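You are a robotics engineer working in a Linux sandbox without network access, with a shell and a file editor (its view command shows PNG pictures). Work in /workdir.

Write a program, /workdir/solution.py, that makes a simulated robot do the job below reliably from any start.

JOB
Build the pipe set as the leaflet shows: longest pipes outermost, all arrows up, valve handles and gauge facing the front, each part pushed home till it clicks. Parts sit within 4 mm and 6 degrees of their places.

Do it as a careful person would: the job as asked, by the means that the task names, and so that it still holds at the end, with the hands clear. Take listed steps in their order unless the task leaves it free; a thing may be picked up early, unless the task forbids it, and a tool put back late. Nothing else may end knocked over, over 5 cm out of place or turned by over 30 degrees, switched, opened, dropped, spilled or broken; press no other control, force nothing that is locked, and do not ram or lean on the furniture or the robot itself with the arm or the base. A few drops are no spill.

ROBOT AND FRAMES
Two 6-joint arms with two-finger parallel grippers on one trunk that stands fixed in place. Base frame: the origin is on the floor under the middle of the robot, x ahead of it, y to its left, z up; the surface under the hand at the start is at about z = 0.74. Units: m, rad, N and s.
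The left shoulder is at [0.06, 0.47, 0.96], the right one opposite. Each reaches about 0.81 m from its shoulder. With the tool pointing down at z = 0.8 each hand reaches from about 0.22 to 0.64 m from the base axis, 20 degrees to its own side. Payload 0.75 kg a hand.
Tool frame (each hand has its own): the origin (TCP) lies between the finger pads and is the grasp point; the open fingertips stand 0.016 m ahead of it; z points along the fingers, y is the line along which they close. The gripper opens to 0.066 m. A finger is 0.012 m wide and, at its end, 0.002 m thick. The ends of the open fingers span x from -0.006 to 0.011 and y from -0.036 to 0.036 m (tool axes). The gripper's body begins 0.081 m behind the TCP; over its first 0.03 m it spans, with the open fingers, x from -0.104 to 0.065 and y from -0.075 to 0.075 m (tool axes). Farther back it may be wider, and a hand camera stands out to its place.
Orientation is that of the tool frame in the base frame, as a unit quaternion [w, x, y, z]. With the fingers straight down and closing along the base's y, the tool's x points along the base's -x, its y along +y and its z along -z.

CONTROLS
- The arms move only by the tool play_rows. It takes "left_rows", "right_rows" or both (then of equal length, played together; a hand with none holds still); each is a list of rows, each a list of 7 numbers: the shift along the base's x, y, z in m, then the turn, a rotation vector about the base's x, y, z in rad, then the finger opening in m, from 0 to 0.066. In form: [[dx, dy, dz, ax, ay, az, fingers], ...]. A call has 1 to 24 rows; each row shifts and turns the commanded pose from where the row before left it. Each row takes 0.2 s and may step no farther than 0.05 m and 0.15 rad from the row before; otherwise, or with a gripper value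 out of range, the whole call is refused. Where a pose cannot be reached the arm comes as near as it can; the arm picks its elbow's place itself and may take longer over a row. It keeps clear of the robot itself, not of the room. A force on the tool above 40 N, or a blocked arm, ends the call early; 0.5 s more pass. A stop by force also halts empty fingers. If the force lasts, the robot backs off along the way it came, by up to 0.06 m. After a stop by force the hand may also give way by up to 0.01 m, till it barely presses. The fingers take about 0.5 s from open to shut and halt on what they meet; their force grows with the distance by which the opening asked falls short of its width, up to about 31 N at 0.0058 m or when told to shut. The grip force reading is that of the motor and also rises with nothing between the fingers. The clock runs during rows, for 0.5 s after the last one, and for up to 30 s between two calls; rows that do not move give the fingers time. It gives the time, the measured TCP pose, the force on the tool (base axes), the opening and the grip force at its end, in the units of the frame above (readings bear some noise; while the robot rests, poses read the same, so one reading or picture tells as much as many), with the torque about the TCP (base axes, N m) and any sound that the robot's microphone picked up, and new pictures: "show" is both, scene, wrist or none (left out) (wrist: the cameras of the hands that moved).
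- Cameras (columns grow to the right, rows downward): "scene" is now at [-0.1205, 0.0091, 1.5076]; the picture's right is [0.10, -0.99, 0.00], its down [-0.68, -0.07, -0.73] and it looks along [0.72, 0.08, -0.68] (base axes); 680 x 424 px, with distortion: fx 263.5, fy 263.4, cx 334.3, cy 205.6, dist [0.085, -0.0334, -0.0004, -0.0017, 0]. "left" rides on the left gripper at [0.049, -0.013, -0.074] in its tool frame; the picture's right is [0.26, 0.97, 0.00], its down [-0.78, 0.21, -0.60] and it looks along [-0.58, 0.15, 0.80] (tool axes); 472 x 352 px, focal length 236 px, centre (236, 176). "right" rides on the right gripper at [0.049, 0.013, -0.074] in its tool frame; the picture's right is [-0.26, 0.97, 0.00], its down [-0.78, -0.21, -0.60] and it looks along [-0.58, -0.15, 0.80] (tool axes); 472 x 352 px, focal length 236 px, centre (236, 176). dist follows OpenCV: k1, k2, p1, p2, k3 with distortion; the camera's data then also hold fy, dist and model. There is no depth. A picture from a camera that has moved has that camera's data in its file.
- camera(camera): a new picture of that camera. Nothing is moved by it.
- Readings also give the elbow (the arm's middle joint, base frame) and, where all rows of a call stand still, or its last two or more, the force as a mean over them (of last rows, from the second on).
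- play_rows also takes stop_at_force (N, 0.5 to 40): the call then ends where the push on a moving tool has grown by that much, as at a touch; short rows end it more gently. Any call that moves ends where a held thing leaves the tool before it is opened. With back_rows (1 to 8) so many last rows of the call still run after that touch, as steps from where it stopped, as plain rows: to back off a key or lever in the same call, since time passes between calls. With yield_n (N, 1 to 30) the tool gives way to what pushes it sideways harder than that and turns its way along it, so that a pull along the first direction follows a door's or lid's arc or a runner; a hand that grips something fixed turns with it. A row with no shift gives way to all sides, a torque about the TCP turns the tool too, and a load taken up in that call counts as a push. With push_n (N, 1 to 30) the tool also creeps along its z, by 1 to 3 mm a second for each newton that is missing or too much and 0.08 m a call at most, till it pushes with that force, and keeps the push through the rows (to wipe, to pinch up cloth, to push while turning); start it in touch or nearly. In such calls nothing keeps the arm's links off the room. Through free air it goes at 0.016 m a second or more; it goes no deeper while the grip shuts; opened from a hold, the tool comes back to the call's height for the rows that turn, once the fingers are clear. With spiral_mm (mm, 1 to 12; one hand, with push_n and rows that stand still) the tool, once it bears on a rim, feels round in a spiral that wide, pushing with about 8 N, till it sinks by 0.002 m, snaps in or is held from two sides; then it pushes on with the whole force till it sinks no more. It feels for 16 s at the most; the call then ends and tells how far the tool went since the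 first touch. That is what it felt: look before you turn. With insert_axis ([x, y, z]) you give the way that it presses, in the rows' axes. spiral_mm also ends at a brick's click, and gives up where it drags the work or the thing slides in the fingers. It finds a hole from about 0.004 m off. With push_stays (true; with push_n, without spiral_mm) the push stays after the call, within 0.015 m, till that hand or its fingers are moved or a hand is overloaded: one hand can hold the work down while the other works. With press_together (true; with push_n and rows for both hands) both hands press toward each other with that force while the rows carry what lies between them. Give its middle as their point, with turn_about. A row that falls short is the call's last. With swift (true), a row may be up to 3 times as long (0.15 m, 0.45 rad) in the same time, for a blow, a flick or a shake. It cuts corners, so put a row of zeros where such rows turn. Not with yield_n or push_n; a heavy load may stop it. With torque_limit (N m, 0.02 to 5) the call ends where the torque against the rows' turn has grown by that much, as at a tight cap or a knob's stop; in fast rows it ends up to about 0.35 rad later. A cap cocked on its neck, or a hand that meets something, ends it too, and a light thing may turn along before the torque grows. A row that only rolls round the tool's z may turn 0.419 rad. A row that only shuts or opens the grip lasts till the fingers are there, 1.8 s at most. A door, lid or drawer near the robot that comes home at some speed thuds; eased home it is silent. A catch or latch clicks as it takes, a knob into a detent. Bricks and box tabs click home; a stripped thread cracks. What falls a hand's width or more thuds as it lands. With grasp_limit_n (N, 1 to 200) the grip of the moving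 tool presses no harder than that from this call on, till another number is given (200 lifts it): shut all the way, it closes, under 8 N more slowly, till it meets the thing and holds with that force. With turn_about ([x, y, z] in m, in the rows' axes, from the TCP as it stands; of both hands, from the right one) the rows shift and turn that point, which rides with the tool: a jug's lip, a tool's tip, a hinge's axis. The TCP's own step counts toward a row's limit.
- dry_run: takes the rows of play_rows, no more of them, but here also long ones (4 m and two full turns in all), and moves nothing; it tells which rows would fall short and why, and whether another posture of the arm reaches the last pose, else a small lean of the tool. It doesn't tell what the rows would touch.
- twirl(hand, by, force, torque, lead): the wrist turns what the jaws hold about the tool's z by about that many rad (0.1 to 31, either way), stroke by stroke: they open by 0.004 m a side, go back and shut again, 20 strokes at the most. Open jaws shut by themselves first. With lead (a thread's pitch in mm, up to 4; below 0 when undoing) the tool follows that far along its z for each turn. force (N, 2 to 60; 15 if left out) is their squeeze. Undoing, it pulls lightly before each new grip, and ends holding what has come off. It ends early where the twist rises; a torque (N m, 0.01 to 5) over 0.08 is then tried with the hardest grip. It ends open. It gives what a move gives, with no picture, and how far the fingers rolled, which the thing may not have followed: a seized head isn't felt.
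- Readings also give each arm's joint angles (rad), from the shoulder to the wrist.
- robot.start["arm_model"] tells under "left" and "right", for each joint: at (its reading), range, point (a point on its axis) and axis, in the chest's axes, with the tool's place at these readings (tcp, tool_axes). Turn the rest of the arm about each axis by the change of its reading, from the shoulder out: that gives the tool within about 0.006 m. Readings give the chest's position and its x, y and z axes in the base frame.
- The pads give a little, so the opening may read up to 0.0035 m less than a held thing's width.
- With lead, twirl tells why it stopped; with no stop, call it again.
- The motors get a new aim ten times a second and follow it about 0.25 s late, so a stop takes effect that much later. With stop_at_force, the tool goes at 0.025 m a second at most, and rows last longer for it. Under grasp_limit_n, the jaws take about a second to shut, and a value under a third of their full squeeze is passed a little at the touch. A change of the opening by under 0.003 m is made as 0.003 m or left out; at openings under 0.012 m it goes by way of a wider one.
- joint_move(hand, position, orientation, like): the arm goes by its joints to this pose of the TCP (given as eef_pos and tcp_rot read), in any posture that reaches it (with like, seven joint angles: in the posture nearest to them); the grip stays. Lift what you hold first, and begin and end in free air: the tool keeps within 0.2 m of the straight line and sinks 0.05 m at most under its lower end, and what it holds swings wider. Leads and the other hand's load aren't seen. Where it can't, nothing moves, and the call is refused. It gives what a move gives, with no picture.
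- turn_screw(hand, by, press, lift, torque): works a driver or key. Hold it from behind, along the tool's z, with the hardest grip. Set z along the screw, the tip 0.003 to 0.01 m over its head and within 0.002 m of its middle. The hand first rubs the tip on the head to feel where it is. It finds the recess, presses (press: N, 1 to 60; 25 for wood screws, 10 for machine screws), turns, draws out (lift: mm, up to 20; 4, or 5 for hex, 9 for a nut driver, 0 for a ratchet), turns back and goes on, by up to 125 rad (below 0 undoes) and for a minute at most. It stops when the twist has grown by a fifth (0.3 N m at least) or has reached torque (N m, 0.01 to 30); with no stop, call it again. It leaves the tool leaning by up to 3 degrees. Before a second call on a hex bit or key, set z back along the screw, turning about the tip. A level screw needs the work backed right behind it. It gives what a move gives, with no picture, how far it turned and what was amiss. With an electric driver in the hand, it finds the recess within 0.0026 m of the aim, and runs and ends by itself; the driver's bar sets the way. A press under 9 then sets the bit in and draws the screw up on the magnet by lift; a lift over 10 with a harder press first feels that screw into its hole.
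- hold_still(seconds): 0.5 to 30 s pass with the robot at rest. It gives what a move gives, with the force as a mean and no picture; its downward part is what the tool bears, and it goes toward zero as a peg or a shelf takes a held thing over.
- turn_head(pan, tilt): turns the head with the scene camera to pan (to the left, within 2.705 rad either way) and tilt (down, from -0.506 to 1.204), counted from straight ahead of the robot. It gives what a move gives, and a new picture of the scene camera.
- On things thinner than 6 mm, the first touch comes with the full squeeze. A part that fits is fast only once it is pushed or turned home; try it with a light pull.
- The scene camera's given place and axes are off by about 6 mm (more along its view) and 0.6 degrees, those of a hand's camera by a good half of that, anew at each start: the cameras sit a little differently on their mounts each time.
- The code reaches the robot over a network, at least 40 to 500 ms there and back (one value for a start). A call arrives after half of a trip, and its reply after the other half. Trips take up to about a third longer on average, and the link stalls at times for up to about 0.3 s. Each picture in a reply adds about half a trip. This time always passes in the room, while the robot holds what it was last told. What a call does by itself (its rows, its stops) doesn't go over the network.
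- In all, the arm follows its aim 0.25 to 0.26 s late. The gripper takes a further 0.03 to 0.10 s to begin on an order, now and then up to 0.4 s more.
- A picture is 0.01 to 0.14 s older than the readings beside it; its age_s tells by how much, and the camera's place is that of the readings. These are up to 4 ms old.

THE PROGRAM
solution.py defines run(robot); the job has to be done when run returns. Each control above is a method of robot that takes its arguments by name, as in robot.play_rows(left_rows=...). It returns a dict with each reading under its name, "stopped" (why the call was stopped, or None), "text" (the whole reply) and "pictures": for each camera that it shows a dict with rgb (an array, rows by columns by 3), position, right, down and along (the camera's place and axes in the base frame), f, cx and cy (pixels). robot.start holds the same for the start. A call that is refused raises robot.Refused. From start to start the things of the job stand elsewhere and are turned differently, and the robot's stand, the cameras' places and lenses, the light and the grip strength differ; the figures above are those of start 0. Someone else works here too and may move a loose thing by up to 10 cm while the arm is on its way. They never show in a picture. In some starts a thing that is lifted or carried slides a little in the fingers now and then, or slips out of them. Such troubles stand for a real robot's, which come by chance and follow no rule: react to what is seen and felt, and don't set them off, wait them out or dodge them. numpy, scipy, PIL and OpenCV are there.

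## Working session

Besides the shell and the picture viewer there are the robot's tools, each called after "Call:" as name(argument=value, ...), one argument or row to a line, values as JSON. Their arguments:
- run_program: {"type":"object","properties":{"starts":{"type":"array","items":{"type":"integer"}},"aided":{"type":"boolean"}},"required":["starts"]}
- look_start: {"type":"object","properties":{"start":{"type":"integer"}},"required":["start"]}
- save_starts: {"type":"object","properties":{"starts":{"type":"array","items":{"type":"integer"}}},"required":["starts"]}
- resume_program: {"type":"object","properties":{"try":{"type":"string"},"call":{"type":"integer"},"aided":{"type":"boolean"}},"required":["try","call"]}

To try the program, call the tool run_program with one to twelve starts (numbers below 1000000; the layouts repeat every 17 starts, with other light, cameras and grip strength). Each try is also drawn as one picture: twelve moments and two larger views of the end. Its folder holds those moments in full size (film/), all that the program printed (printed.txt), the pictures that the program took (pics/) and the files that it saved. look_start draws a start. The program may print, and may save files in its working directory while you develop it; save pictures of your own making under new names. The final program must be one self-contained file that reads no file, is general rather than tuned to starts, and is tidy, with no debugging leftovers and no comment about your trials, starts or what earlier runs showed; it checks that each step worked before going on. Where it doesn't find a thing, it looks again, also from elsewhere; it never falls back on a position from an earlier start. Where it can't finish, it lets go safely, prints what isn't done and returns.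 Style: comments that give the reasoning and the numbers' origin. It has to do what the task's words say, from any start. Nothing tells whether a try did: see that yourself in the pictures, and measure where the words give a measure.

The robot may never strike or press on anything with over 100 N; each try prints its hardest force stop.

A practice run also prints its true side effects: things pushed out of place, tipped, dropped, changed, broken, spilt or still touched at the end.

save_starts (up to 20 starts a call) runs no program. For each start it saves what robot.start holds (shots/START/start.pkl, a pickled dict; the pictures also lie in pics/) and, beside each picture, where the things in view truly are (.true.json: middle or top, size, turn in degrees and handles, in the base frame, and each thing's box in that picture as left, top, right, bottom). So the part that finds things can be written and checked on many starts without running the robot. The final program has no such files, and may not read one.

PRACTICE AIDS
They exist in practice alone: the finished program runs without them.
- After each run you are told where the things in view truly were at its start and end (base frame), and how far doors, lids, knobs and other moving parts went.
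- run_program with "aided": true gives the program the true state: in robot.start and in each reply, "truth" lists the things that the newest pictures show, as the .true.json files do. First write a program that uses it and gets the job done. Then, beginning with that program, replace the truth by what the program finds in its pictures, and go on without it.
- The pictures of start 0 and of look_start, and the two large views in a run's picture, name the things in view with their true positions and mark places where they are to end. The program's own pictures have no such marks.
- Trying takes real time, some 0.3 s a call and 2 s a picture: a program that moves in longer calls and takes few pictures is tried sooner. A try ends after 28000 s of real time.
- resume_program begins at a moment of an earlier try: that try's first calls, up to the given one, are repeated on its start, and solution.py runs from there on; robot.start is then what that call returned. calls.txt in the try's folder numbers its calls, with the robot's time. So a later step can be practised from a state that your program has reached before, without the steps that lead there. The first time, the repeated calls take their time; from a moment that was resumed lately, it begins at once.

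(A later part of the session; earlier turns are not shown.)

Call:
run_program(
  starts=[124,132,152,121,122,127,129,134,126,131,120,123],
  aided=true,
)

```text
start 124: the program ran to its end; ended at 1759 s after 728 calls; force stops 0; side effects: none; picture: runs/027_start124/film.png
truly, at the start (base frame, m): riser board middle [0.526, -0.019, 0.777], turned -83.0 degrees; red taped copper pipe middle [0.506, 0.389, 0.792], turned -112.0 degrees; blue taped copper pipe middle [0.469, 0.297, 0.786], turned -112.0 degrees; long copper pipe middle [0.585, 0.412, 0.804], turned -112.0 degrees; long plastic pipe middle [0.566, 0.365, 0.804], turned -112.0 degrees; red collet cover middle [0.396, -0.084, 0.747], turned 157.0 degrees; red collet cover middle [0.323, -0.263, 0.747], turned 65.0 degrees; blue collet cover middle [0.326, -0.106, 0.747], turned 7.0 degrees; blue collet cover middle [0.275, -0.065, 0.747], turned -136.0 degrees; red service valve middle [0.418, -0.287, 0.759], turned 163.0 degrees; blue service valve middle [0.417, -0.439, 0.79], turned -102.0 degrees; check valve middle [0.436, -0.374, 0.793], turned -102.0 degrees; push-on gauge middle [0.501, -0.468, 0.803], turned -102.0 degrees; red taped plastic pipe middle [0.547, 0.319, 0.786], turned -112.0 degrees; blue taped plastic pipe middle [0.525, 0.436, 0.792], turned -112.0 degrees; grey blanking plug middle [0.307, 0.05, 0.749], turned 3.0 degrees
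truly, at the end (base frame, m): riser board middle [0.526, -0.018, 0.777], turned -83.0 degrees; red taped copper pipe middle [0.526, 0.028, 0.835], turned 130.0 degrees; blue taped copper pipe middle [0.536, -0.062, 0.829], turned -73.0 degrees; long copper pipe middle [0.515, 0.117, 0.847], turned -25.0 degrees; long plastic pipe middle [0.547, -0.151, 0.847], turned 21.0 degrees; red collet cover middle [0.515, 0.117, 0.817], turned 165.0 degrees; red collet cover middle [0.526, 0.028, 0.817], turned 143.0 degrees; blue collet cover middle [0.547, -0.151, 0.817], turned -131.0 degrees; blue collet cover middle [0.536, -0.062, 0.817], turned 91.0 degrees; red service valve middle [0.521, 0.027, 0.893], turned -83.0 degrees; blue service valve middle [0.532, -0.062, 0.881], turned -84.0 degrees; check valve middle [0.515, 0.117, 0.92], turned -133.0 degrees; push-on gauge middle [0.547, -0.151, 0.93], turned -81.0 degrees; red taped plastic pipe middle [0.526, 0.028, 0.945], turned 172.0 degrees; blue taped plastic pipe middle [0.536, -0.062, 0.939], turned 166.0 degrees; grey blanking plug middle [0.515, 0.117, 0.958], turned -159.0 degrees
Looking again: the check valve caught on the rim.
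Looking again: the check valve caught on the rim.
Looking again: the gauge caught on the rim.
Looking again: the gauge caught on the rim.
16 of 16 parts have clicked home.
END calls 728 sim 1759 cpu 171 real 2415 MB 189

start 132: the program ran to its end; ended at 1702 s after 685 calls; force stops 0; side effects: none; picture: runs/027_start132/film.png
truly, at the start (base frame, m): riser board middle [0.618, -0.071, 0.777], turned -159.0 degrees; red taped copper pipe middle [0.422, 0.274, 0.792], turned -77.0 degrees; blue taped copper pipe middle [0.443, 0.177, 0.786], turned -77.0 degrees; long copper pipe middle [0.473, 0.337, 0.804], turned -77.0 degrees; long plastic pipe middle [0.484, 0.288, 0.804], turned -77.0 degrees; red collet cover middle [0.308, 0.305, 0.747], turned -105.0 degrees; red collet cover middle [0.309, -0.116, 0.747], turned -39.0 degrees; blue collet cover middle [0.595, 0.121, 0.747], turned -114.0 degrees; blue collet cover middle [0.444, 0.087, 0.747], turned 79.0 degrees; red service valve middle [0.521, -0.303, 0.79], turned -105.0 degrees; blue service valve middle [0.485, -0.434, 0.79], turned -105.0 degrees; check valve middle [0.507, -0.37, 0.793], turned -105.0 degrees; push-on gauge middle [0.568, -0.467, 0.803], turned -105.0 degrees; red taped plastic pipe middle [0.495, 0.239, 0.786], turned -77.0 degrees; blue taped plastic pipe middle [0.411, 0.323, 0.792], turned -77.0 degrees; grey blanking plug middle [0.281, 0.002, 0.749], turned -178.0 degrees
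truly, at the end (base frame, m): riser board middle [0.464, -0.184, 0.777], turned -162.0 degrees; red taped copper pipe middle [0.509, -0.175, 0.835], turned 33.0 degrees; blue taped copper pipe middle [0.423, -0.203, 0.829], turned -152.0 degrees; long copper pipe middle [0.594, -0.148, 0.847], turned -168.0 degrees; long plastic pipe middle [0.337, -0.23, 0.847], turned -73.0 degrees; red collet cover middle [0.509, -0.175, 0.817], turned 77.0 degrees; red collet cover middle [0.594, -0.148, 0.817], turned -122.0 degrees; blue collet cover middle [0.423, -0.203, 0.817], turned 163.0 degrees; blue collet cover middle [0.337, -0.23, 0.817], turned -20.0 degrees; red service valve middle [0.507, -0.171, 0.893], turned -162.0 degrees; blue service valve middle [0.422, -0.198, 0.881], turned -164.0 degrees; check valve middle [0.594, -0.148, 0.92], turned 4.0 degrees; push-on gauge middle [0.337, -0.23, 0.93], turned -161.0 degrees; red taped plastic pipe middle [0.509, -0.176, 0.945], turned -6.0 degrees; blue taped plastic pipe middle [0.423, -0.202, 0.939], turned 8.0 degrees; grey blanking plug middle [0.594, -0.148, 0.958], turned -109.0 degrees
Looking again: the long copper pipe caught on the rim.
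16 of 16 parts have clicked home.
END calls 685 sim 1702 cpu 187 real 2293 MB 200

start 152: the program ran to its end; ended at 2190 s after 802 calls; force stops 0; side effects: set check on the floor; picture: runs/027_start152/film.png
truly, at the start (base frame, m): riser board middle [0.571, 0.005, 0.777], turned 97.0 degrees; red taped copper pipe middle [0.48, 0.42, 0.792], turned -100.0 degrees; blue taped copper pipe middle [0.463, 0.321, 0.786], turned -100.0 degrees; long copper pipe middle [0.552, 0.459, 0.804], turned -100.0 degrees; long plastic pipe middle [0.543, 0.409, 0.804], turned -100.0 degrees; red collet cover middle [0.343, 0.193, 0.747], turned 37.0 degrees; red collet cover middle [0.347, -0.204, 0.747], turned -134.0 degrees; blue collet cover middle [0.368, 0.415, 0.747], turned -4.0 degrees; blue collet cover middle [0.448, 0.055, 0.747], turned 103.0 degrees; red service valve middle [0.463, -0.283, 0.79], turned -83.0 degrees; blue service valve middle [0.478, -0.461, 0.761], turned -55.0 degrees; check valve middle [0.49, -0.387, 0.767], turned 58.0 degrees; push-on gauge middle [0.569, -0.416, 0.803], turned -83.0 degrees; red taped plastic pipe middle [0.535, 0.36, 0.786], turned -100.0 degrees; blue taped plastic pipe middle [0.489, 0.469, 0.792], turned -100.0 degrees; grey blanking plug middle [0.459, 0.58, 0.749], turned -163.0 degrees
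truly, at the end (base frame, m): riser board middle [0.57, 0.004, 0.777], turned 97.0 degrees; red taped copper pipe middle [0.571, -0.042, 0.835], turned -179.0 degrees; long copper pipe middle [0.581, -0.131, 0.847], turned 154.0 degrees; long plastic pipe middle [0.55, 0.137, 0.847], turned 82.0 degrees; red collet cover middle [0.571, -0.042, 0.817], turned 134.0 degrees; red collet cover middle [0.581, -0.131, 0.817], turned -102.0 degrees; blue collet cover middle [0.56, 0.048, 0.817], turned -87.0 degrees; blue collet cover middle [0.55, 0.137, 0.817], turned 12.0 degrees; red service valve middle [0.575, -0.041, 0.893], turned 97.0 degrees; blue service valve middle [0.565, 0.048, 0.881], turned 94.0 degrees; push-on gauge middle [0.571, -0.416, 0.803], turned -82.0 degrees; red taped plastic pipe middle [0.534, 0.36, 0.786], turned -100.0 degrees; blue taped plastic pipe middle [0.488, 0.469, 0.792], turned -100.0 degrees; grey blanking plug middle [0.459, 0.58, 0.749], turned -163.0 degrees; test link middle [0.379, -0.084, 0.755], turned -63.0 degrees; pipe stand middle [0.507, 0.39, 0.753], turned -100.0 degrees
Looking again: the part has slipped out.
Looking again: the check valve is nowhere to be seen.
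Looking again: the check valve is nowhere to be seen.
Looking again: the check valve is nowhere to be seen.
Looking again: a row fell short.
Looking again: the check valve is nowhere to be seen.
Looking again: the check valve is nowhere to be seen.
Stopped: the check valve is nowhere to be seen.
Not done: the check valve is not fitted.
Not done: the gauge is not fitted.
Not done: the red taped plastic pipe is not fitted.
Not done: the blue taped plastic pipe is not fitted.
Not done: the blanking plug is not fitted.
Not done: the test link is not fitted.
10 of 16 parts have clicked home.
END calls 802 sim 2190 cpu 393 real 2740 MB 324

start 121: the program ran to its end; ended at 1517 s after 607 calls; force stops 0; side effects: none; picture: runs/027_start121/film.png
truly, at the start (base frame, m): riser board middle [0.452, 0.029, 0.777], turned -95.0 degrees; red taped copper pipe middle [0.34, 0.393, 0.792], turned -98.0 degrees; blue taped copper pipe middle [0.326, 0.294, 0.786], turned -98.0 degrees; long copper pipe middle [0.411, 0.434, 0.804], turned -98.0 degrees; long plastic pipe middle [0.404, 0.384, 0.804], turned -98.0 degrees; red collet cover middle [0.563, 0.054, 0.747], turned -47.0 degrees; red collet cover middle [0.276, -0.121, 0.747], turned 24.0 degrees; blue collet cover middle [0.343, -0.156, 0.747], turned 17.0 degrees; blue collet cover middle [0.308, -0.277, 0.747], turned 141.0 degrees; red service valve middle [0.397, -0.261, 0.79], turned -93.0 degrees; blue service valve middle [0.391, -0.397, 0.79], turned -93.0 degrees; check valve middle [0.399, -0.329, 0.793], turned -93.0 degrees; push-on gauge middle [0.479, -0.411, 0.803], turned -93.0 degrees; red taped plastic pipe middle [0.397, 0.335, 0.786], turned -98.0 degrees;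 blue taped plastic pipe middle [0.347, 0.443, 0.792], turned -98.0 degrees; grey blanking plug middle [0.56, 0.288, 0.749], turned -60.0 degrees
truly, at the end (base frame, m): riser board middle [0.453, 0.032, 0.777], turned -95.0 degrees; red taped copper pipe middle [0.462, 0.077, 0.835], turned -152.0 degrees; blue taped copper pipe middle [0.454, -0.013, 0.829], turned -180.0 degrees; long copper pipe middle [0.47, 0.166, 0.847], turned -114.0 degrees; long plastic pipe middle [0.446, -0.102, 0.847], turned -22.0 degrees; red collet cover middle [0.47, 0.166, 0.817], turned 98.0 degrees; red collet cover middle [0.462, 0.077, 0.817], turned -87.0 degrees; blue collet cover middle [0.446, -0.102, 0.817], turned 31.0 degrees; blue collet cover middle [0.454, -0.013, 0.817], turned -171.0 degrees; red service valve middle [0.457, 0.077, 0.893], turned -95.0 degrees; blue service valve middle [0.449, -0.013, 0.881], turned -93.0 degrees; check valve middle [0.47, 0.166, 0.92], turned -134.0 degrees; push-on gauge middle [0.446, -0.102, 0.93], turned -94.0 degrees; red taped plastic pipe middle [0.462, 0.077, 0.945], turned -131.0 degrees; blue taped plastic pipe middle [0.454, -0.013, 0.939], turned 157.0 degrees; grey blanking plug middle [0.47, 0.166, 0.958], turned 121.0 degrees
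Looking again: the part has slipped out.
16 of 16 parts have clicked home.
END calls 607 sim 1517 cpu 160 real 2083 MB 207

start 122: the program ran to its end; ended at 1811 s after 593 calls; force stops 0; side effects: none; picture: runs/027_start122/film.png
truly, at the start (base frame, m): riser board middle [0.495, 0.02, 0.777], turned -90.0 degrees; red taped copper pipe middle [0.404, 0.411, 0.792], turned -61.0 degrees; blue taped copper pipe middle [0.452, 0.323, 0.786], turned -61.0 degrees; long copper pipe middle [0.435, 0.486, 0.804], turned -61.0 degrees; long plastic pipe middle [0.46, 0.442, 0.804], turned -61.0 degrees; red collet cover middle [0.368, 0.069, 0.747], turned -46.0 degrees; red collet cover middle [0.322, -0.154, 0.747], turned -156.0 degrees; blue collet cover middle [0.617, 0.068, 0.747], turned 164.0 degrees; blue collet cover middle [0.365, 0.127, 0.747], turned 34.0 degrees; red service valve middle [0.401, -0.171, 0.754], turned 86.0 degrees; blue service valve middle [0.364, -0.455, 0.759], turned -113.0 degrees; check valve middle [0.365, -0.337, 0.793], turned -79.0 degrees; push-on gauge middle [0.462, -0.398, 0.803], turned -79.0 degrees; red taped plastic pipe middle [0.484, 0.398, 0.786], turned -61.0 degrees; blue taped plastic pipe middle [0.379, 0.455, 0.792], turned -61.0 degrees; grey blanking plug middle [0.413, 0.191, 0.749], turned -68.0 degrees
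truly, at the end (base frame, m): riser board middle [0.285, -0.252, 0.785], turned -104.0 degrees; red taped copper pipe middle [0.292, -0.208, 0.842], turned 117.0 degrees; blue taped copper pipe middle [0.27, -0.295, 0.837], turned 177.0 degrees; long copper pipe middle [0.313, -0.12, 0.854], turned -65.0 degrees; long plastic pipe middle [0.245, -0.382, 0.854], turned -12.0 degrees; red collet cover middle [0.317, -0.121, 0.824], turned -46.0 degrees; red collet cover middle [0.295, -0.209, 0.824], turned -102.0 degrees; blue collet cover middle [0.743, -0.041, 0.755], turned -133.0 degrees; blue collet cover middle [0.272, -0.296, 0.824], turned -3.0 degrees; red service valve middle [0.425, -0.195, 0.754], turned 100.0 degrees; blue service valve middle [0.364, -0.455, 0.759], turned -113.0 degrees; check valve middle [0.364, -0.338, 0.793], turned -89.0 degrees; push-on gauge middle [0.462, -0.399, 0.803], turned -79.0 degrees; red taped plastic pipe middle [0.484, 0.398, 0.786], turned -61.0 degrees; blue taped plastic pipe middle [0.379, 0.456, 0.792], turned -59.0 degrees; grey blanking plug middle [0.413, 0.191, 0.749], turned -68.0 degrees
Looking again: the collet cover on the long plastic pipe did not click.
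Looking again: the collet cover on the long plastic pipe is not where it was.
Looking again: the collet cover on the long plastic pipe is not where it was.
Looking again: the collet cover on the long plastic pipe did not click.
Looking again: the collet cover on the long plastic pipe caught on the rim.
Looking again: the part has slipped out.
Looking again: the board is nowhere to be seen.
Stopped: the board is nowhere to be seen.
Not done: the collet cover on the long plastic pipe is not fitted.
Not done: the red service valve is not fitted.
Not done: the blue service valve is not fitted.
Not done: the check valve is not fitted.
Not done: the gauge is not fitted.
Not done: the red taped plastic pipe is not fitted.
Not done: the blue taped plastic pipe is not fitted.
Not done: the blanking plug is not fitted.
Not done: the test link is not fitted.
7 of 16 parts have clicked home.
END calls 593 sim 1810 cpu 409 real 2563 MB 375

start 127: the program ran to its end; ended at 2141 s after 896 calls; force stops 0; side effects: none; picture: runs/027_start127/film.png
truly, at the start (base frame, m): riser board middle [0.495, 0.02, 0.777], turned -90.0 degrees; red taped copper pipe middle [0.388, 0.386, 0.792], turned -78.0 degrees; blue taped copper pipe middle [0.409, 0.289, 0.786], turned -78.0 degrees; long copper pipe middle [0.44, 0.449, 0.804], turned -78.0 degrees; long plastic pipe middle [0.451, 0.4, 0.804], turned -78.0 degrees; red collet cover middle [0.579, 0.038, 0.747], turned 50.0 degrees; red collet cover middle [0.314, -0.155, 0.747], turned -19.0 degrees; blue collet cover middle [0.32, 0.201, 0.747], turned 116.0 degrees; blue collet cover middle [0.261, -0.037, 0.747], turned -12.0 degrees; red service valve middle [0.399, -0.176, 0.754], turned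 84.0 degrees; blue service valve middle [0.456, -0.414, 0.79], turned -115.0 degrees; check valve middle [0.489, -0.354, 0.793], turned -115.0 degrees; push-on gauge middle [0.533, -0.46, 0.803], turned -115.0 degrees; red taped plastic pipe middle [0.461, 0.351, 0.786], turned -78.0 degrees; blue taped plastic pipe middle [0.378, 0.435, 0.792], turned -78.0 degrees; grey blanking plug middle [0.346, -0.02, 0.749], turned -114.0 degrees
truly, at the end (base frame, m): riser board middle [0.475, 0.007, 0.777], turned -85.0 degrees; red taped copper pipe middle [0.476, 0.053, 0.835], turned 121.0 degrees; blue taped copper pipe middle [0.485, -0.037, 0.829], turned 175.0 degrees; long copper pipe middle [0.468, 0.142, 0.847], turned -90.0 degrees; long plastic pipe middle [0.493, -0.127, 0.847], turned 1.0 degrees; red collet cover middle [0.468, 0.142, 0.817], turned 27.0 degrees; red collet cover middle [0.476, 0.053, 0.817], turned -135.0 degrees; blue collet cover middle [0.485, -0.037, 0.817], turned 56.0 degrees; blue collet cover middle [0.493, -0.127, 0.817], turned -154.0 degrees; red service valve middle [0.472, 0.052, 0.893], turned -84.0 degrees; blue service valve middle [0.48, -0.037, 0.881], turned -85.0 degrees; check valve middle [0.468, 0.142, 0.92], turned -29.0 degrees; push-on gauge middle [0.493, -0.127, 0.93], turned -82.0 degrees; red taped plastic pipe middle [0.476, 0.053, 0.945], turned 132.0 degrees; blue taped plastic pipe middle [0.485, -0.037, 0.939], turned -37.0 degrees; grey blanking plug middle [0.468, 0.142, 0.958], turned -155.0 degrees
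Looking again: the long plastic pipe caught on the rim.
Looking again: the gauge caught on the rim.
Looking again: the gauge caught on the rim.
Looking again: the gauge caught on the rim.
Looking again: the gauge caught on the rim.
Looking again: the gauge caught on the rim.
Looking again: the gauge caught on the rim.
16 of 16 parts have clicked home.
END calls 896 sim 2141 cpu 270 real 2937 MB 285

start 129: the program ran to its end; ended at 1489 s after 587 calls; force stops 0; side effects: none; picture: runs/027_start129/film.png
truly, at the start (base frame, m): riser board middle [0.477, 0.001, 0.777], turned -86.0 degrees; red taped copper pipe middle [0.416, 0.354, 0.792], turned -89.0 degrees; blue taped copper pipe middle [0.417, 0.254, 0.786], turned -89.0 degrees; long copper pipe middle [0.479, 0.405, 0.804], turned -89.0 degrees; long plastic pipe middle [0.48, 0.355, 0.804], turned -89.0 degrees; red collet cover middle [0.354, 0.228, 0.747], turned 85.0 degrees; red collet cover middle [0.6, -0.037, 0.747], turned 60.0 degrees; blue collet cover middle [0.314, -0.039, 0.747], turned -154.0 degrees; blue collet cover middle [0.327, 0.062, 0.747], turned 44.0 degrees; red service valve middle [0.472, -0.271, 0.79], turned -99.0 degrees; blue service valve middle [0.451, -0.405, 0.79], turned -99.0 degrees; check valve middle [0.371, -0.248, 0.755], turned 133.0 degrees; push-on gauge middle [0.537, -0.429, 0.803], turned -99.0 degrees; red taped plastic pipe middle [0.48, 0.305, 0.786], turned -89.0 degrees; blue taped plastic pipe middle [0.415, 0.404, 0.792], turned -89.0 degrees; grey blanking plug middle [0.577, 0.331, 0.749], turned -129.0 degrees
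truly, at the end (base frame, m): riser board middle [0.477, 0.001, 0.777], turned -86.0 degrees; red taped copper pipe middle [0.479, 0.047, 0.835], turned 129.0 degrees; blue taped copper pipe middle [0.485, -0.043, 0.829], turned 163.0 degrees; long copper pipe middle [0.472, 0.136, 0.847], turned -88.0 degrees; long plastic pipe middle [0.492, -0.133, 0.847], turned -23.0 degrees; red collet cover middle [0.472, 0.136, 0.817], turned -50.0 degrees; red collet cover middle [0.479, 0.047, 0.817], turned 10.0 degrees; blue collet cover middle [0.492, -0.133, 0.817], turned -175.0 degrees; blue collet cover middle [0.485, -0.043, 0.817], turned -54.0 degrees; red service valve middle [0.474, 0.046, 0.893], turned -87.0 degrees; blue service valve middle [0.481, -0.044, 0.881], turned -84.0 degrees; check valve middle [0.472, 0.136, 0.92], turned -115.0 degrees; push-on gauge middle [0.492, -0.133, 0.93], turned -84.0 degrees; red taped plastic pipe middle [0.479, 0.047, 0.945], turned -64.0 degrees; blue taped plastic pipe middle [0.485, -0.043, 0.939], turned -16.0 degrees; grey blanking plug middle [0.472, 0.136, 0.958], turned 71.0 degrees
Looking again: the blue taped copper pipe caught on the rim.
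16 of 16 parts have clicked home.
END calls 587 sim 1489 cpu 157 real 2069 MB 196

start 134: the program ran to its end; ended at 1454 s after 606 calls; force stops 0; side effects: none; picture: runs/027_start134/film.png
truly, at the start (base frame, m): riser board middle [0.445, 0.005, 0.777], turned -90.0 degrees; red taped copper pipe middle [0.456, 0.411, 0.792], turned -106.0 degrees; blue taped copper pipe middle [0.428, 0.315, 0.786], turned -106.0 degrees; long copper pipe middle [0.531, 0.441, 0.804], turned -106.0 degrees; long plastic pipe middle [0.517, 0.393, 0.804], turned -106.0 degrees; red collet cover middle [0.354, 0.277, 0.747], turned 161.0 degrees; red collet cover middle [0.29, -0.119, 0.747], turned -161.0 degrees; blue collet cover middle [0.554, 0.085, 0.747], turned 11.0 degrees; blue collet cover middle [0.597, -0.111, 0.747], turned -122.0 degrees; red service valve middle [0.432, -0.254, 0.79], turned -106.0 degrees; blue service valve middle [0.393, -0.385, 0.79], turned -106.0 degrees; check valve middle [0.395, -0.32, 0.767], turned -62.0 degrees; push-on gauge middle [0.475, -0.419, 0.803], turned -106.0 degrees; red taped plastic pipe middle [0.503, 0.345, 0.786], turned -106.0 degrees; blue taped plastic pipe middle [0.47, 0.459, 0.792], turned -106.0 degrees; grey blanking plug middle [0.498, 0.238, 0.749], turned -108.0 degrees
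truly, at the end (base frame, m): riser board middle [0.445, 0.006, 0.777], turned -90.0 degrees; red taped copper pipe middle [0.449, 0.051, 0.835], turned 88.0 degrees; blue taped copper pipe middle [0.45, -0.039, 0.829], turned -28.0 degrees; long copper pipe middle [0.449, 0.141, 0.847], turned -114.0 degrees; long plastic pipe middle [0.451, -0.129, 0.847], turned 146.0 degrees; red collet cover middle [0.449, 0.141, 0.817], turned 118.0 degrees; red collet cover middle [0.449, 0.051, 0.817], turned -57.0 degrees; blue collet cover middle [0.45, -0.039, 0.817], turned -121.0 degrees; blue collet cover middle [0.451, -0.129, 0.817], turned 147.0 degrees; red service valve middle [0.445, 0.051, 0.893], turned -90.0 degrees; blue service valve middle [0.446, -0.039, 0.881], turned -90.0 degrees; check valve middle [0.449, 0.141, 0.92], turned -137.0 degrees; push-on gauge middle [0.451, -0.129, 0.93], turned -89.0 degrees; red taped plastic pipe middle [0.449, 0.051, 0.945], turned 104.0 degrees; blue taped plastic pipe middle [0.45, -0.039, 0.939], turned 122.0 degrees; grey blanking plug middle [0.449, 0.141, 0.958], turned 104.0 degrees
Looking again: the test link is not where it was.
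16 of 16 parts have clicked home.
END calls 606 sim 1454 cpu 159 real 2012 MB 206

start 126: the program ran to its end; ended at 1491 s after 645 calls; force stops 0; side effects: none; picture: runs/027_start126/film.png
truly, at the start (base frame, m): riser board middle [0.532, 0.012, 0.777], turned -88.0 degrees; red taped copper pipe middle [0.448, 0.389, 0.792], turned -88.0 degrees; blue taped copper pipe middle [0.451, 0.289, 0.786], turned -88.0 degrees; long copper pipe middle [0.511, 0.44, 0.804], turned -88.0 degrees; long plastic pipe middle [0.512, 0.39, 0.804], turned -88.0 degrees; red collet cover middle [0.289, 0.29, 0.747], turned -168.0 degrees; red collet cover middle [0.421, -0.084, 0.747], turned 13.0 degrees; blue collet cover middle [0.418, 0.081, 0.747], turned -64.0 degrees; blue collet cover middle [0.339, -0.038, 0.747], turned 50.0 degrees; red service valve middle [0.395, -0.139, 0.754], turned 79.0 degrees; blue service valve middle [0.43, -0.419, 0.79], turned -110.0 degrees; check valve middle [0.457, -0.356, 0.793], turned -110.0 degrees; push-on gauge middle [0.51, -0.458, 0.803], turned -110.0 degrees; red taped plastic pipe middle [0.513, 0.34, 0.786], turned -88.0 degrees; blue taped plastic pipe middle [0.447, 0.439, 0.792], turned -88.0 degrees; grey blanking plug middle [0.57, 0.413, 0.749], turned -84.0 degrees
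truly, at the end (base frame, m): riser board middle [0.529, 0.01, 0.777], turned -89.0 degrees; red taped copper pipe middle [0.533, 0.055, 0.835], turned 132.0 degrees; long copper pipe middle [0.531, 0.145, 0.847], turned -80.0 degrees; long plastic pipe middle [0.538, -0.125, 0.847], turned -139.0 degrees; red collet cover middle [0.533, 0.055, 0.817], turned -42.0 degrees; red collet cover middle [0.531, 0.145, 0.817], turned 48.0 degrees; blue collet cover middle [0.535, -0.035, 0.817], turned 11.0 degrees; blue collet cover middle [0.538, -0.125, 0.817], turned 1.0 degrees; red service valve middle [0.528, 0.055, 0.893], turned -89.0 degrees; blue service valve middle [0.531, -0.035, 0.881], turned -89.0 degrees; check valve middle [0.531, 0.145, 0.92], turned 87.0 degrees; push-on gauge middle [0.537, -0.125, 0.93], turned -85.0 degrees; red taped plastic pipe middle [0.533, 0.055, 0.945], turned -166.0 degrees; blue taped plastic pipe middle [0.535, -0.035, 0.939], turned -178.0 degrees; grey blanking plug middle [0.531, 0.145, 0.958], turned 45.0 degrees; test link middle [0.534, 0.01, 0.986], turned -89.0 degrees
16 of 16 parts have clicked home.
END calls 645 sim 1490 cpu 152 real 2114 MB 195

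start 131: the program ran to its end; ended at 1750 s after 708 calls; force stops 0; side effects: none; picture: runs/027_start131/film.png
truly, at the start (base frame, m): riser board middle [0.508, 0.031, 0.777], turned -91.0 degrees; red taped copper pipe middle [0.45, 0.413, 0.792], turned -70.0 degrees; blue taped copper pipe middle [0.484, 0.319, 0.786], turned -70.0 degrees; long copper pipe middle [0.494, 0.482, 0.804], turned -70.0 degrees; long plastic pipe middle [0.511, 0.435, 0.804], turned -70.0 degrees; red collet cover middle [0.3, 0.351, 0.747], turned 111.0 degrees; red collet cover middle [0.419, 0.074, 0.747], turned 51.0 degrees; blue collet cover middle [0.397, 0.176, 0.747], turned 47.0 degrees; blue collet cover middle [0.346, 0.023, 0.747], turned -34.0 degrees; red service valve middle [0.338, -0.237, 0.759], turned 102.0 degrees; blue service valve middle [0.315, -0.411, 0.79], turned -102.0 degrees; check valve middle [0.333, -0.346, 0.793], turned -102.0 degrees; push-on gauge middle [0.399, -0.439, 0.803], turned -102.0 degrees; red taped plastic pipe middle [0.527, 0.388, 0.786], turned -70.0 degrees; blue taped plastic pipe middle [0.434, 0.46, 0.792], turned -70.0 degrees; grey blanking plug middle [0.28, 0.195, 0.749], turned -144.0 degrees
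truly, at the end (base frame, m): riser board middle [0.515, 0.027, 0.777], turned -93.0 degrees; red taped copper pipe middle [0.522, 0.072, 0.835], turned 133.0 degrees; blue taped copper pipe middle [0.518, -0.018, 0.829], turned -174.0 degrees; long copper pipe middle [0.527, 0.162, 0.847], turned 29.0 degrees; long plastic pipe middle [0.514, -0.108, 0.847], turned -43.0 degrees; red collet cover middle [0.522, 0.072, 0.817], turned -143.0 degrees; red collet cover middle [0.527, 0.162, 0.817], turned -41.0 degrees; blue collet cover middle [0.518, -0.018, 0.817], turned 141.0 degrees; blue collet cover middle [0.514, -0.108, 0.817], turned -64.0 degrees; red service valve middle [0.518, 0.072, 0.893], turned -92.0 degrees; blue service valve middle [0.513, -0.018, 0.881], turned -92.0 degrees; check valve middle [0.527, 0.162, 0.92], turned -3.0 degrees; push-on gauge middle [0.514, -0.108, 0.93], turned -90.0 degrees; red taped plastic pipe middle [0.522, 0.072, 0.945], turned 162.0 degrees; blue taped plastic pipe middle [0.518, -0.018, 0.939], turned -142.0 degrees; grey blanking plug middle [0.527, 0.162, 0.958], turned 103.0 degrees
Looking again: the collet cover on the blue taped copper pipe is not where it was.
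Looking again: the board is not where it was.
Looking again: the check valve is not where it was.
Looking again: the check valve is not where it was.
Looking again: the gauge is not where it was.
16 of 16 parts have clicked home.
END calls 708 sim 1750 cpu 170 real 2367 MB 219

start 120: the program ran to its end; ended at 1883 s after 743 calls; force stops 0; side effects: none; picture: runs/027_start120/film.png
truly, at the start (base frame, m): riser board middle [0.397, 0.035, 0.777], turned -91.0 degrees; red taped copper pipe middle [0.23, 0.384, 0.792], turned -88.0 degrees; blue taped copper pipe middle [0.233, 0.284, 0.786], turned -88.0 degrees; long copper pipe middle [0.293, 0.436, 0.804], turned -88.0 degrees; long plastic pipe middle [0.294, 0.386, 0.804], turned -88.0 degrees; red collet cover middle [0.293, 0.151, 0.747], turned -35.0 degrees; red collet cover middle [0.523, -0.175, 0.747], turned 43.0 degrees; blue collet cover middle [0.385, 0.367, 0.747], turned 31.0 degrees; blue collet cover middle [0.278, 0.001, 0.747], turned 64.0 degrees; red service valve middle [0.274, -0.243, 0.759], turned 66.0 degrees; blue service valve middle [0.216, -0.456, 0.759], turned -145.0 degrees; check valve middle [0.257, -0.352, 0.793], turned -96.0 degrees; push-on gauge middle [0.332, -0.439, 0.803], turned -96.0 degrees; red taped plastic pipe middle [0.296, 0.336, 0.786], turned -88.0 degrees; blue taped plastic pipe middle [0.229, 0.434, 0.792], turned -88.0 degrees; grey blanking plug middle [0.366, 0.292, 0.749], turned 76.0 degrees
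truly, at the end (base frame, m): riser board middle [0.399, 0.034, 0.777], turned -91.0 degrees; red taped copper pipe middle [0.404, 0.079, 0.835], turned 169.0 degrees; blue taped copper pipe middle [0.403, -0.011, 0.829], turned 46.0 degrees; long copper pipe middle [0.406, 0.169, 0.847], turned 53.0 degrees; long plastic pipe middle [0.402, -0.101, 0.847], turned -45.0 degrees; red collet cover middle [0.406, 0.169, 0.817], turned 144.0 degrees; red collet cover middle [0.404, 0.079, 0.817], turned -24.0 degrees; blue collet cover middle [0.403, -0.011, 0.817], turned 124.0 degrees; blue collet cover middle [0.402, -0.101, 0.817], turned -64.0 degrees; red service valve middle [0.4, 0.079, 0.893], turned -91.0 degrees; blue service valve middle [0.399, -0.011, 0.881], turned -92.0 degrees; check valve middle [0.406, 0.169, 0.92], turned -145.0 degrees; push-on gauge middle [0.402, -0.101, 0.93], turned -88.0 degrees; red taped plastic pipe middle [0.404, 0.079, 0.945], turned 115.0 degrees; blue taped plastic pipe middle [0.403, -0.011, 0.939], turned 6.0 degrees; grey blanking plug middle [0.406, 0.169, 0.958], turned -138.0 degrees
Looking again: the blue service valve lies another way than planned.
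Looking again: the blue service valve is held another way than planned.
Looking again: the blue service valve is not where it was.
Looking again: the part has slipped out.
16 of 16 parts have clicked home.
END calls 743 sim 1883 cpu 199 real 2530 MB 315

start 123: the program ran to its end; ended at 1470 s after 622 calls; force stops 0; side effects: none; picture: runs/027_start123/film.png
truly, at the start (base frame, m): riser board middle [0.555, 0.0, 0.777], turned 93.0 degrees; red taped copper pipe middle [0.348, 0.237, 0.792], turned -70.0 degrees; blue taped copper pipe middle [0.383, 0.143, 0.786], turned -70.0 degrees; long copper pipe middle [0.391, 0.306, 0.804], turned -70.0 degrees; long plastic pipe middle [0.408, 0.259, 0.804], turned -70.0 degrees; red collet cover middle [0.334, 0.025, 0.747], turned -102.0 degrees; red collet cover middle [0.297, -0.311, 0.747], turned -11.0 degrees; blue collet cover middle [0.366, -0.073, 0.747], turned -20.0 degrees; blue collet cover middle [0.29, -0.055, 0.747], turned 91.0 degrees; red service valve middle [0.403, -0.224, 0.754], turned 84.0 degrees; blue service valve middle [0.389, -0.413, 0.79], turned -91.0 degrees; check valve middle [0.377, -0.358, 0.765], turned 83.0 degrees; push-on gauge middle [0.478, -0.425, 0.803], turned -91.0 degrees; red taped plastic pipe middle [0.426, 0.212, 0.786], turned -70.0 degrees; blue taped plastic pipe middle [0.331, 0.284, 0.792], turned -70.0 degrees; grey blanking plug middle [0.459, 0.451, 0.749], turned 19.0 degrees
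truly, at the end (base frame, m): riser board middle [0.556, 0.001, 0.777], turned 92.0 degrees; red taped copper pipe middle [0.553, -0.044, 0.835], turned -167.0 degrees; blue taped copper pipe middle [0.549, 0.046, 0.829], turned 165.0 degrees; long copper pipe middle [0.557, -0.134, 0.847], turned -150.0 degrees; long plastic pipe middle [0.546, 0.136, 0.847], turned 36.0 degrees; red collet cover middle [0.557, -0.134, 0.817], turned -137.0 degrees; red collet cover middle [0.553, -0.044, 0.817], turned -115.0 degrees; blue collet cover middle [0.546, 0.136, 0.817], turned 99.0 degrees; blue collet cover middle [0.55, 0.046, 0.817], turned -166.0 degrees; red service valve middle [0.558, -0.044, 0.893], turned 93.0 degrees; blue service valve middle [0.554, 0.046, 0.881], turned 95.0 degrees; check valve middle [0.557, -0.134, 0.92], turned -96.0 degrees; push-on gauge middle [0.546, 0.136, 0.93], turned 92.0 degrees; red taped plastic pipe middle [0.553, -0.044, 0.945], turned -131.0 degrees; blue taped plastic pipe middle [0.549, 0.046, 0.939], turned -10.0 degrees; grey blanking plug middle [0.557, -0.134, 0.958], turned 152.0 degrees
16 of 16 parts have clicked home.
END calls 622 sim 1470 cpu 163 real 2063 MB 332
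```

```bash
cd /workdir/dev; cat lg.sh; cat ctx.sh; ls ../runs/027_start122 | head -20; W=220 ./lg.sh 027_start122 200 600 | head -150
```

```text
#!/bin/bash
# lg.sh run from to [regex]
awk -v a=$2 -v b=$3 '$1>=a && $1<=b' /workdir/runs/$1/log.txt | grep -E "${4:-.}" | sed 's/np.float64//g;s/array//g;s/  */ /g;s/COLLET COVER ON THE/COVER/;s/collet cover on the/cover/' | cut -c1-${W:-170}
#!/bin/bash
# ctx.sh run regex before after
grep -v "support\|refit\|way round\|search 0\|found \[\]" /workdir/runs/$1/log.txt | grep -E -B$3 -A${4:-0} "$2" | sed 's/np.float64//g;s/array//g;s/  */ /g;s/COLLET COVER ON THE/COVER/;s/collet cover on the/cover/' | grep -v "${X:-measure}" | cut -c1-${W:-150}
calls.txt
ck0.pkl
ck113.pkl
ck132.pkl
ck146.pkl
ck166.pkl
ck183.pkl
ck189.pkl
ck202.pkl
ck209.pkl
ck226.pkl
ck247.pkl
ck25.pkl
ck262.pkl
ck277.pkl
ck290.pkl
ck308.pkl
ck324.pkl
ck337.pkl
ck360.pkl
 200 526s width 28.0 29.4 33.0
 202 529s refit [ 1.2 -1. 0.9] [ 2.7 -0.2 -0.5] [163. 109. 158. 116. 35. 137. 63.] [307. 410.]
 202 529s TEST LINK ASIDE set_down right 0.64 pitch 0 at [-15.9 7.4 37.3] q [ 1. 0.7 1.4 -0. 0.9 1.8]
 204 534s refit [ 0. 0. -0.4] [-3.4 -0.1 -0.5] [158. 69. 159. 113. 50. 164. 118.] [318. 428.]
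 206 538s set down [-1.6 -0.9 -2.1 -0.3 0.2 0. ] [-1.7 -3.9 9.9]
 215 561s support cover red taped copper pipe [144. 255.] 0.56
 215 561s inspect 2 [ 0. -4.2 -0. ] [-0. 0. -0.5]
 215 561s COVER RED TAPED COPPER PIPE pick right 3.04 pitch 45 at [-3.9 3.1 12.9] q [ 1.2 0.8 1.6 -0.7 1.3 2.5]
 218 573s refit [-2.3 2.6 -0.8] [-0. -0. -0.] [52. 49. 48. 48. 48.] [ 88. 101.]
 218 573s support cover red taped copper pipe [ 88. 101.] 0.86
 223 582s at [ 1.8 -1.3 -0.9 -0.1 0. -0.1] [-7.5 -7.4 10. ]
 224 584s width 28.0 29.0 33.5
 226 587s refit [-1.1 -0.9 1.9] [-1.6 1.7 1.7] [ 47. -22. 39. 42. -18. 41. 41.] [ 92. 129.]
 226 587s COVER RED TAPED COPPER PIPE seat right 1.0 pitch 47 at [ 1.7 -7.2 13.2] q [ 1. 1. 0.9 -0.8 0.7 1.1]
 227 592s watch 0.67
 229 599s refit [-0.1 -0.2 0.3] [ 0.8 -0.2 -0.9] [ 45. -23. 39. 38. -4. 38. 38.] [ 91. 131.]
 229 599s measure (([-0. , 0. , 0. , 0. , -0.2, -0. ]), 0.64) (([ 0.6, 0.2, 0.1, 0.3, 0.2, -0. ]), 0.75) (([ 3.3, -0.6, -2. , 0.1, -0. , 0.1]), 0.77)
 229 599s support board [559. 735.] 0.76
 229 599s refit [-0. 0. 0.] [-0.1 -0.1 0.1] [ 58. -26. 51. 49. -5. 50. 49.] [114. 160.]
 229 599s support cover red taped copper pipe [114. 160.] 0.71
 229 599s miss [-0.8 1.4 85.7 0.5 -0.6 -0.4]
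 231 603s measure (([-0. , -0. , 0. , -0.2, 0.3, 0.2]), 0.65) (([ 0.3, -0. , 0.3, 0. , -0.1, -0. ]), 0.8) (([-0.7, 0.8, 0.8, 0.2, 0. , -0.3]), 0.78)
 231 603s support board [550. 682.] 0.8
 231 603s miss [ 1. 1.6 70.2 -0.2 -0.2 0.5]
 233 607s measure (([-0.2, -0. , 0.4, 0.1, -0.7, -0.1]), 0.64) (([ 0.4, 0.2, -0.4, 0.4, 0.1, 0. ]), 0.72) (([ 0.4, 0.9, -0.5, 0.1, -0.1, -0.1]), 0.76)
 233 607s support board [560. 732.] 0.76
 233 607s miss [ 1.1 1.9 77.9 0.2 -0.1 0.3]
 235 610s measure (([ 0.1, 0.1, -0.4, 0.1, 0.3, -0.1]), 0.63) (([-0.6, -0. , 0.9, -0.2, -0.4, -0. ]), 0.78) (([-2. , -1.4, 0.8, 0. , -0. , -0.6]), 0.75)
 235 610s support board [570. 728.] 0.78
 235 610s miss [ 1.5 1.9 72.7 -0.2 -0.2 0.4]
 237 614s measure (([-0.4, -0.2, 1. , -0.3, -1.5, 0.3]), 0.65) (([ 0.6, 0.2, -0.3, 0.2, 0.1, 0. ]), 0.71) (([ 1.1, 1.2, -0.9, 0.1, -0.1, 0.2]), 0.75)
 237 614s support board [560. 749.] 0.75
 237 614s miss [-1.6 1.1 78.2 1.2 1.1 -0.1]
 238 616s down 62 [-0.7 -1. 63.9 -0.1 0.3 -0.2] [-5.4 -6.4 1.2]
 239 618s down 50 [-2.6 2.4 63.3 1.2 0.6 0.2] [-1.9 0.2 10. ]
 240 624s wiggled [-2.2 1.4 58.9 -0.3 -0.1 -0.2] [-11. -17.4 2.5]
 241 625s down 50 [-1. 0.3 51.7 0. 0. 0.2] [10.9 16.4 -3.1]
 242 629s down 0 [-0.6 -0.6 3.2 0.2 -0.2 0.4] [ -7.4 -10.3 5.8]
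 243 630s heard snap
 243 630s push 13 [-0.2 0.9 -3.4 0.3 0.1 0.1] [-1.2 -0.1 16. ]
 247 636s measure (([-0.4, -0. , -1. , -0. , 0.5, -0. ]), 0.74) (([-1.2, -0.4, -0.4, -0.1, 0.2, 0. ]), 0.68) (([ 0.4, -0.2, 0.2, -0.4, 0. , 0.1]), 0.75)
 247 636s support board [ 943. 1267.] 0.74
 247 636s check [-0.5 -0. -1. -0. 0.5 -0. ]
 255 664s support cover blue taped copper pipe [202. 239.] 0.84
 255 664s inspect 2 [0.2 0.6 0. ] [-0. -0. 0.2]
 255 664s COVER BLUE TAPED COPPER PIPE pick left 2.89 pitch 45 at [-4.6 -1.9 12.9] q [-1.2 0.7 1.8 1.1 0.9 -2.3]
 257 668s refit [-0.8 -0.7 0.2] [ 0. -0. -0.] [50. 46. 45. 46. 45.] [84. 96.]
 257 668s support cover blue taped copper pipe [84. 96.] 0.86
 259 672s at [ 1.1 -0. 0.2 0. -0.2 0.2] [-2.6 4.4 3.5]
 260 673s width 28.0 29.0 33.0
 262 676s refit [-0.3 -0.1 0.1] [-0.1 1.6 0.1] [ 47. -22. 42. 43. -6. 44. 46.] [ 89. 121.]
 262 676s COVER BLUE TAPED COPPER PIPE seat left 0.84 pitch 47 at [-0.9 -5.3 12.7] q [-1. 1. 1. 0.9 0.8 -1.4]
 263 682s watch 0.73
 265 687s refit [2.8 0. 1. ] [-0. 0.7 0. ] [ 57. 53. 54. 51. -28. -30. 41.] [101. 127.]
 265 687s measure (([-0.3, 0.1, 0.7, 0. , -0.5, -0. ]), 0.74) (([-0.7, 0.1, 0.1, 0.2, 0.3, 0. ]), 0.69) (([-1.5, -0.7, 1. , -0.2, -0.1, 0.5]), 0.71)
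 265 687s support board [528. 694.] 0.76
 265 687s refit [-0. 0. 0.] [-0. -0. 0.] [ 72. -15. 66. 69. -5. 68. 67.] [128. 160.]
 265 687s support cover blue taped copper pipe [128. 160.] 0.79
 265 687s miss [ 0.2 0.2 70.4 -0.5 -0.2 -0.4]
 267 690s measure (([-0. , 0. , 0.1, -0.1, -0.3, 0.1]), 0.75) (([-0.2, 0. , 0.5, -0.2, 0.2, 0. ]), 0.77) (([-0.1, -0.1, -0.1, -0. , 0. , 0.1]), 0.7)
 267 690s support board [520. 667.] 0.78
 267 690s miss [-1.5 0.9 61.8 0.6 0. -0.1]
 269 694s measure (([-0. , 0. , 0. , 0.1, 0.1, -0.1]), 0.75) (([-0. , -0. , 0.1, -0. , 0.1, 0. ]), 0.7) (([-0.2, -0. , -0.2, 0. , -0. , -0. ]), 0.7)
 269 694s support board [516. 675.] 0.76
 269 694s miss [-0.6 0.7 63.7 0. 0.2 0.1]
 270 696s down 50 [-0.5 0.3 52. 0.1 0. 0.2] [ 1.7 -0.4 3.4]
 271 698s down 38 [-0.1 -0.1 39. 0.1 -0.1 0.1] [ 0.9 -1.1 3.5]
 272 701s down 0 [ 0.3 0.5 2.2 0.3 -0.1 -0.3] [-0.9 -1.3 6.1]
 273 702s heard snap
 273 702s push 13 [ 0.1 0.1 -2.3 -0.2 0.4 0.1] [-3.5 4.9 15.4]
 277 708s measure (([ 0.2, -0.2, -1.2, 0.5, 1.4, 0. ]), 0.79) (([ 0.6, -0.1, -0.2, -0.3, 0.1, 0. ]), 0.68) (([ 0.7, 0.9, -0.8, 0.3, 0.1, -0.5]), 0.75)
 277 708s support board [708. 908.] 0.78
 277 708s check [ 0.1 -0.1 -1.2 0.5 1.4 0. ]
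 283 727s support cover long copper pipe [177. 215.] 0.82
 283 727s inspect 2 [0. 0.3 0. ] [ 0. 0. -0.1]
 283 727s COVER LONG COPPER PIPE pick left 2.64 pitch 45 at [-4.8 1.2 12.9] q [-1.2 0.8 1.7 1.2 0.8 -2.2]
 285 733s refit [-1.1 0.1 0.1] [ 0. -0. 0.] [50. 45. 45. 46. 45.] [85. 98.]
 285 733s support cover long copper pipe [85. 98.] 0.86
 287 736s at [ 0.6 0.4 -0.1 0.3 0.1 0. ] [-2. 5.3 4.3]
 288 738s width 28.0 29.0 32.9
 290 741s refit [-0.3 -0.1 0.4] [-0.1 1.9 0.1] [ 45. -28. 40. 40. -4. 41. 39.] [ 89. 124.]
 290 741s COVER LONG COPPER PIPE seat left 0.58 pitch 47 at [ 1.4 -5.4 12.8] q [-0.9 0.7 1.6 1.1 0.8 -1.9]
 291 747s watch 0.8
 293 752s refit [-0. -0.1 -0.2] [ 0.2 -1.2 -0.2] [ 49. -19. 43. 45. -12. 41. 42.] [ 93. 125.]
 293 752s measure (([-0.7, 0.2, 1.5, -0.3, -1.2, 0.3]), 0.66) (([-0.1, -0.1, 0.1, 0.3, 0.2, 0. ]), 0.73) (([ 2.4, 0.2, 0. , 0.2, -0.1, 0.3]), 0.0)
 293 752s support board [123. 156.] 0.78
 293 752s refit [ 0. -0. -0.1] [ 0.1 0.4 -0.1] [ 56. -20. 54. 57. 5. 53. 52.] [117. 162.]
 293 752s support cover long copper pipe [117. 162.] 0.72
 293 752s miss [ 0.5 0.1 108.9 1.5 -0.2 -0.3]
 295 756s measure (([-0.3, 0.2, 0.7, -0.6, -1.5, 0.6]), 0.66) (([-0. , 0. , 0. , 0.3, 0.2, 0. ]), 0.76) (([-0. , 0.5, 0.1, 0. , -0. , -0. ]), 0.0)
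 295 756s support board [123. 150.] 0.81
 295 756s miss [-1.3 1.5 99.4 0.7 1.1 0. ]
 297 760s measure (([ 0.1, -0. , -0. , 0.1, -0.2, -0.1]), 0.69) (([ 0. , -0. , 0.1, -0.1, -0.1, -0. ]), 0.76) (([-0.2, -0.3, 0.7, 0. , 0. , 0. ]), 0.0)
 297 760s support board [124. 151.] 0.81
 297 760s miss [-0.2 0.5 98.6 0.6 0.1 -0.1]
 298 762s down 86 [-0.4 -0.9 87.1 -0.1 0.2 -0.1] [-5.7 4.5 2.5]
 299 764s down 74 [ 0.1 -0. 75.1 -0.1 0.2 -0.2] [ 1. -2.2 3.3]
 300 768s down 0 [ 0.6 0.5 1.6 -0.1 0.4 -0.1] [-3.1 0.4 5.1]
 301 769s push 13 [-0.5 0. -1.2 -0.1 0.2 -0. ] [ 6.2 -6.9 7.9]
 302 771s push 17 [-0.5 -0. -1.3 -0.4 0.4 0.4] [-0.1 3.4 11.8]
 303 772s push 19 [-0.6 -0.1 -1.4 -0.4 0.4 0.4] [ 5.5 -2.4 12.9]
 304 774s heard snap
 304 774s push 21 [-0.7 -0.2 -2.4 -0.8 0.5 0.6] [ 8.3 -6.2 15.6]
 308 779s measure (([ 0.2, -0.9, -0.4, 0.2, 0.3, 0. ]), 0.75) (([ 0.1, 0.1, 0.2, -0.4, -0.2, 0. ]), 0.65) (([-2.2, -0.2, -1.3, -0.1, -0. , -0.5]), 0.69)
 308 779s support board [463. 643.] 0.72
 308 779s check [ 0.2 -0.8 -0.4 0.2 0.3 0. ]
 315 803s support cover long plastic pipe [114. 234.] 0.48
 315 803s inspect 2 [ 8. -0.8 -0.8] [ -0.1 -7.2 179. ]
 315 803s COVER LONG PLASTIC PIPE pick left 7.29 pitch 50 at [-0. -4.9 1.1] q [-0.8 0.7 2. 0.6 1.2 -2.8]
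 319 821s refit [1.9 2.1 2.5] [ 0.2 -0. 0.3] [ 19. 17. 17. 14. -17. 11. -4.] [50. 89.]
 319 821s support cover long plastic pipe [50. 89.] 0.56
 321 826s at [-0.3 0.4 -0.6 0. -0.2 0. ] [ 1.1 -2.5 2.3]
 322 827s width 28.0 29.0 33.0
 324 830s refit [-1.2 -0.3 0.7] [-0.7 7. -0.8] [ 28. -13. 29. 23. 25. 25. 26.] [ 71. 110.]
 324 830s COVER LONG PLASTIC PIPE take_over right 5.51 pitch -99 at [-4.9 -0.7 12.9] q [0.6 0.8 1.8 1.7 1.5 1.9]
 327 842s refit [ 0.5 -0.4 -0.5] [ 2.8 -1.4 2. ] [36. 29. 34. 32. 33. 35. 33.] [ 73. 105.]
 330 851s refit [2.5 0.9 1. ] [-0. 0.2 -1. ] [ 11. 9. 6. -1. -12. -10. -13.] [39. 80.]
 330 851s support cover long plastic pipe [39. 80.] 0.49
 332 855s at [ 1.1 0.1 0.2 0.1 -0.2 0. ] [-5.2 -4.3 2.8]
 333 857s width 28.0 29.0 33.1
 337 863s refit [-1.3 -1.8 6.6] [-1.6 -6.9 1.3] [ 15. 15. 16. 14. -25. 8. 10.] [ 63. 124.]
 337 863s COVER LONG PLASTIC PIPE seat right 0.54 pitch 38 at [ 9.4 -0.9 17.8] q [ 0.5 0.7 1.4 0.8 0.9 -1.7]
 341 881s watch 0.93
 344 889s refit [ 0.4 0.1 -0.9] [-0.1 1.9 0.3] [27. -1. 18. 27. 25. 26. 13.] [ 73. 119.]
 344 889s measure (([ 0.5, 0.3, -1.1, -0.3, -0. , 0.3]), 0.52) (([0.1, 0.4, 0.3, 0.1, 0.2, 0. ]), 0.75) (([ 0.8, 0.7, -1.7, 0.1, 0.2, 0.3]), 0.7)
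 344 889s support board [545. 736.] 0.74
 344 889s refit [ 0.5 0.4 -0.9] [ 0.4 1.3 -0.4] [ 37. -12. 37. 34. 29. 34. 24.] [ 94. 163.]
 344 889s support cover long plastic pipe [ 94. 163.] 0.57
 344 889s miss [ 2.4 -1.6 114.1 0.3 -3.7 -0.6]
 346 893s measure (([ 0.2, 0. , -0.6, 0.5, 2.1, -0.5]), 0.51) (([ 0.2, 0.2, 0.7, 0. , -0.1, -0. ]), 0.76) (([-0.1, 0.5, 0.2, -0.1, 0. , -0. ]), 0.7)
 346 893s support board [532. 728.] 0.73
 346 893s miss [ 0.3 -0.7 99.7 1.1 -1.6 0. ]
 348 897s measure (([ 0.2, -0.3, -0.1, -0.2, -0.5, 0.2]), 0.52) (([-0. , 0.1, 0.3, 0.2, -0.1, -0. ]), 0.75) (([-0. , -0. , -0.5, 0. , -0. , 0. ]), 0.69)
 348 897s support board [535. 729.] 0.73
 348 897s miss [-0.4 0.1 99.7 -0.7 0.5 -0.2]
 349 899s down 86 [ 0.4 -0.4 86.8 -0.3 0.3 0. ] [1.5 0.4 3.7]
 350 901s down 74 [ 0. -0. 74.9 -0.2 0.4 0. ] [ 1. -0.2 3.9]
 351 905s down 0 [-0.6 0.4 4.4 0.1 0.6 -0. ] [4.2 0.5 6.5]
 352 907s push 13 [ 0.7 0.6 3.5 0.5 -0.2 -0.2] [ 2. -0.4 18.8]
 353 908s push 17 [ 0.7 0.7 3.3 -0. -0.3 0. ] [-5.1 -3.4 23.4]
 354 909s push 19 [ 0.7 0.5 3. 0. -0.3 0.1] [ 3.5 2.6 25.8]
 355 911s push 21 [ 0.6 -0.3 -1.9 -0.3 -0.3 -0.1] [ 0.7 2.3 25.3]
 356 912s push 23 [ 0.2 -1.2 -2.4 -0.6 -0.4 0.1] [ 5.1 5.3 18.6]
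 357 914s push 25 [ 0.2 -1.2 -2.4 -0.6 -0.4 0.2] [ 2.8 4.2 19.6]
 358 915s push 27 [ 0.3 -1.3 -2.5 -0.7 -0.5 0.3] [-2.4 1.6 22. ]
 359 916s push 29 [-0. -1.5 -3.4 -1.2 -0.7 0.5] [-0.6 2.4 24. ]
 360 918s push 31 [-0.3 -4.8 -9.9 -1.9 -0.6 0.8] [ 1.8 3. 23.8]
 360 918s TROUBLE the cover long plastic pipe did not click
 368 942s search 0 3 []
 368 942s found []
```

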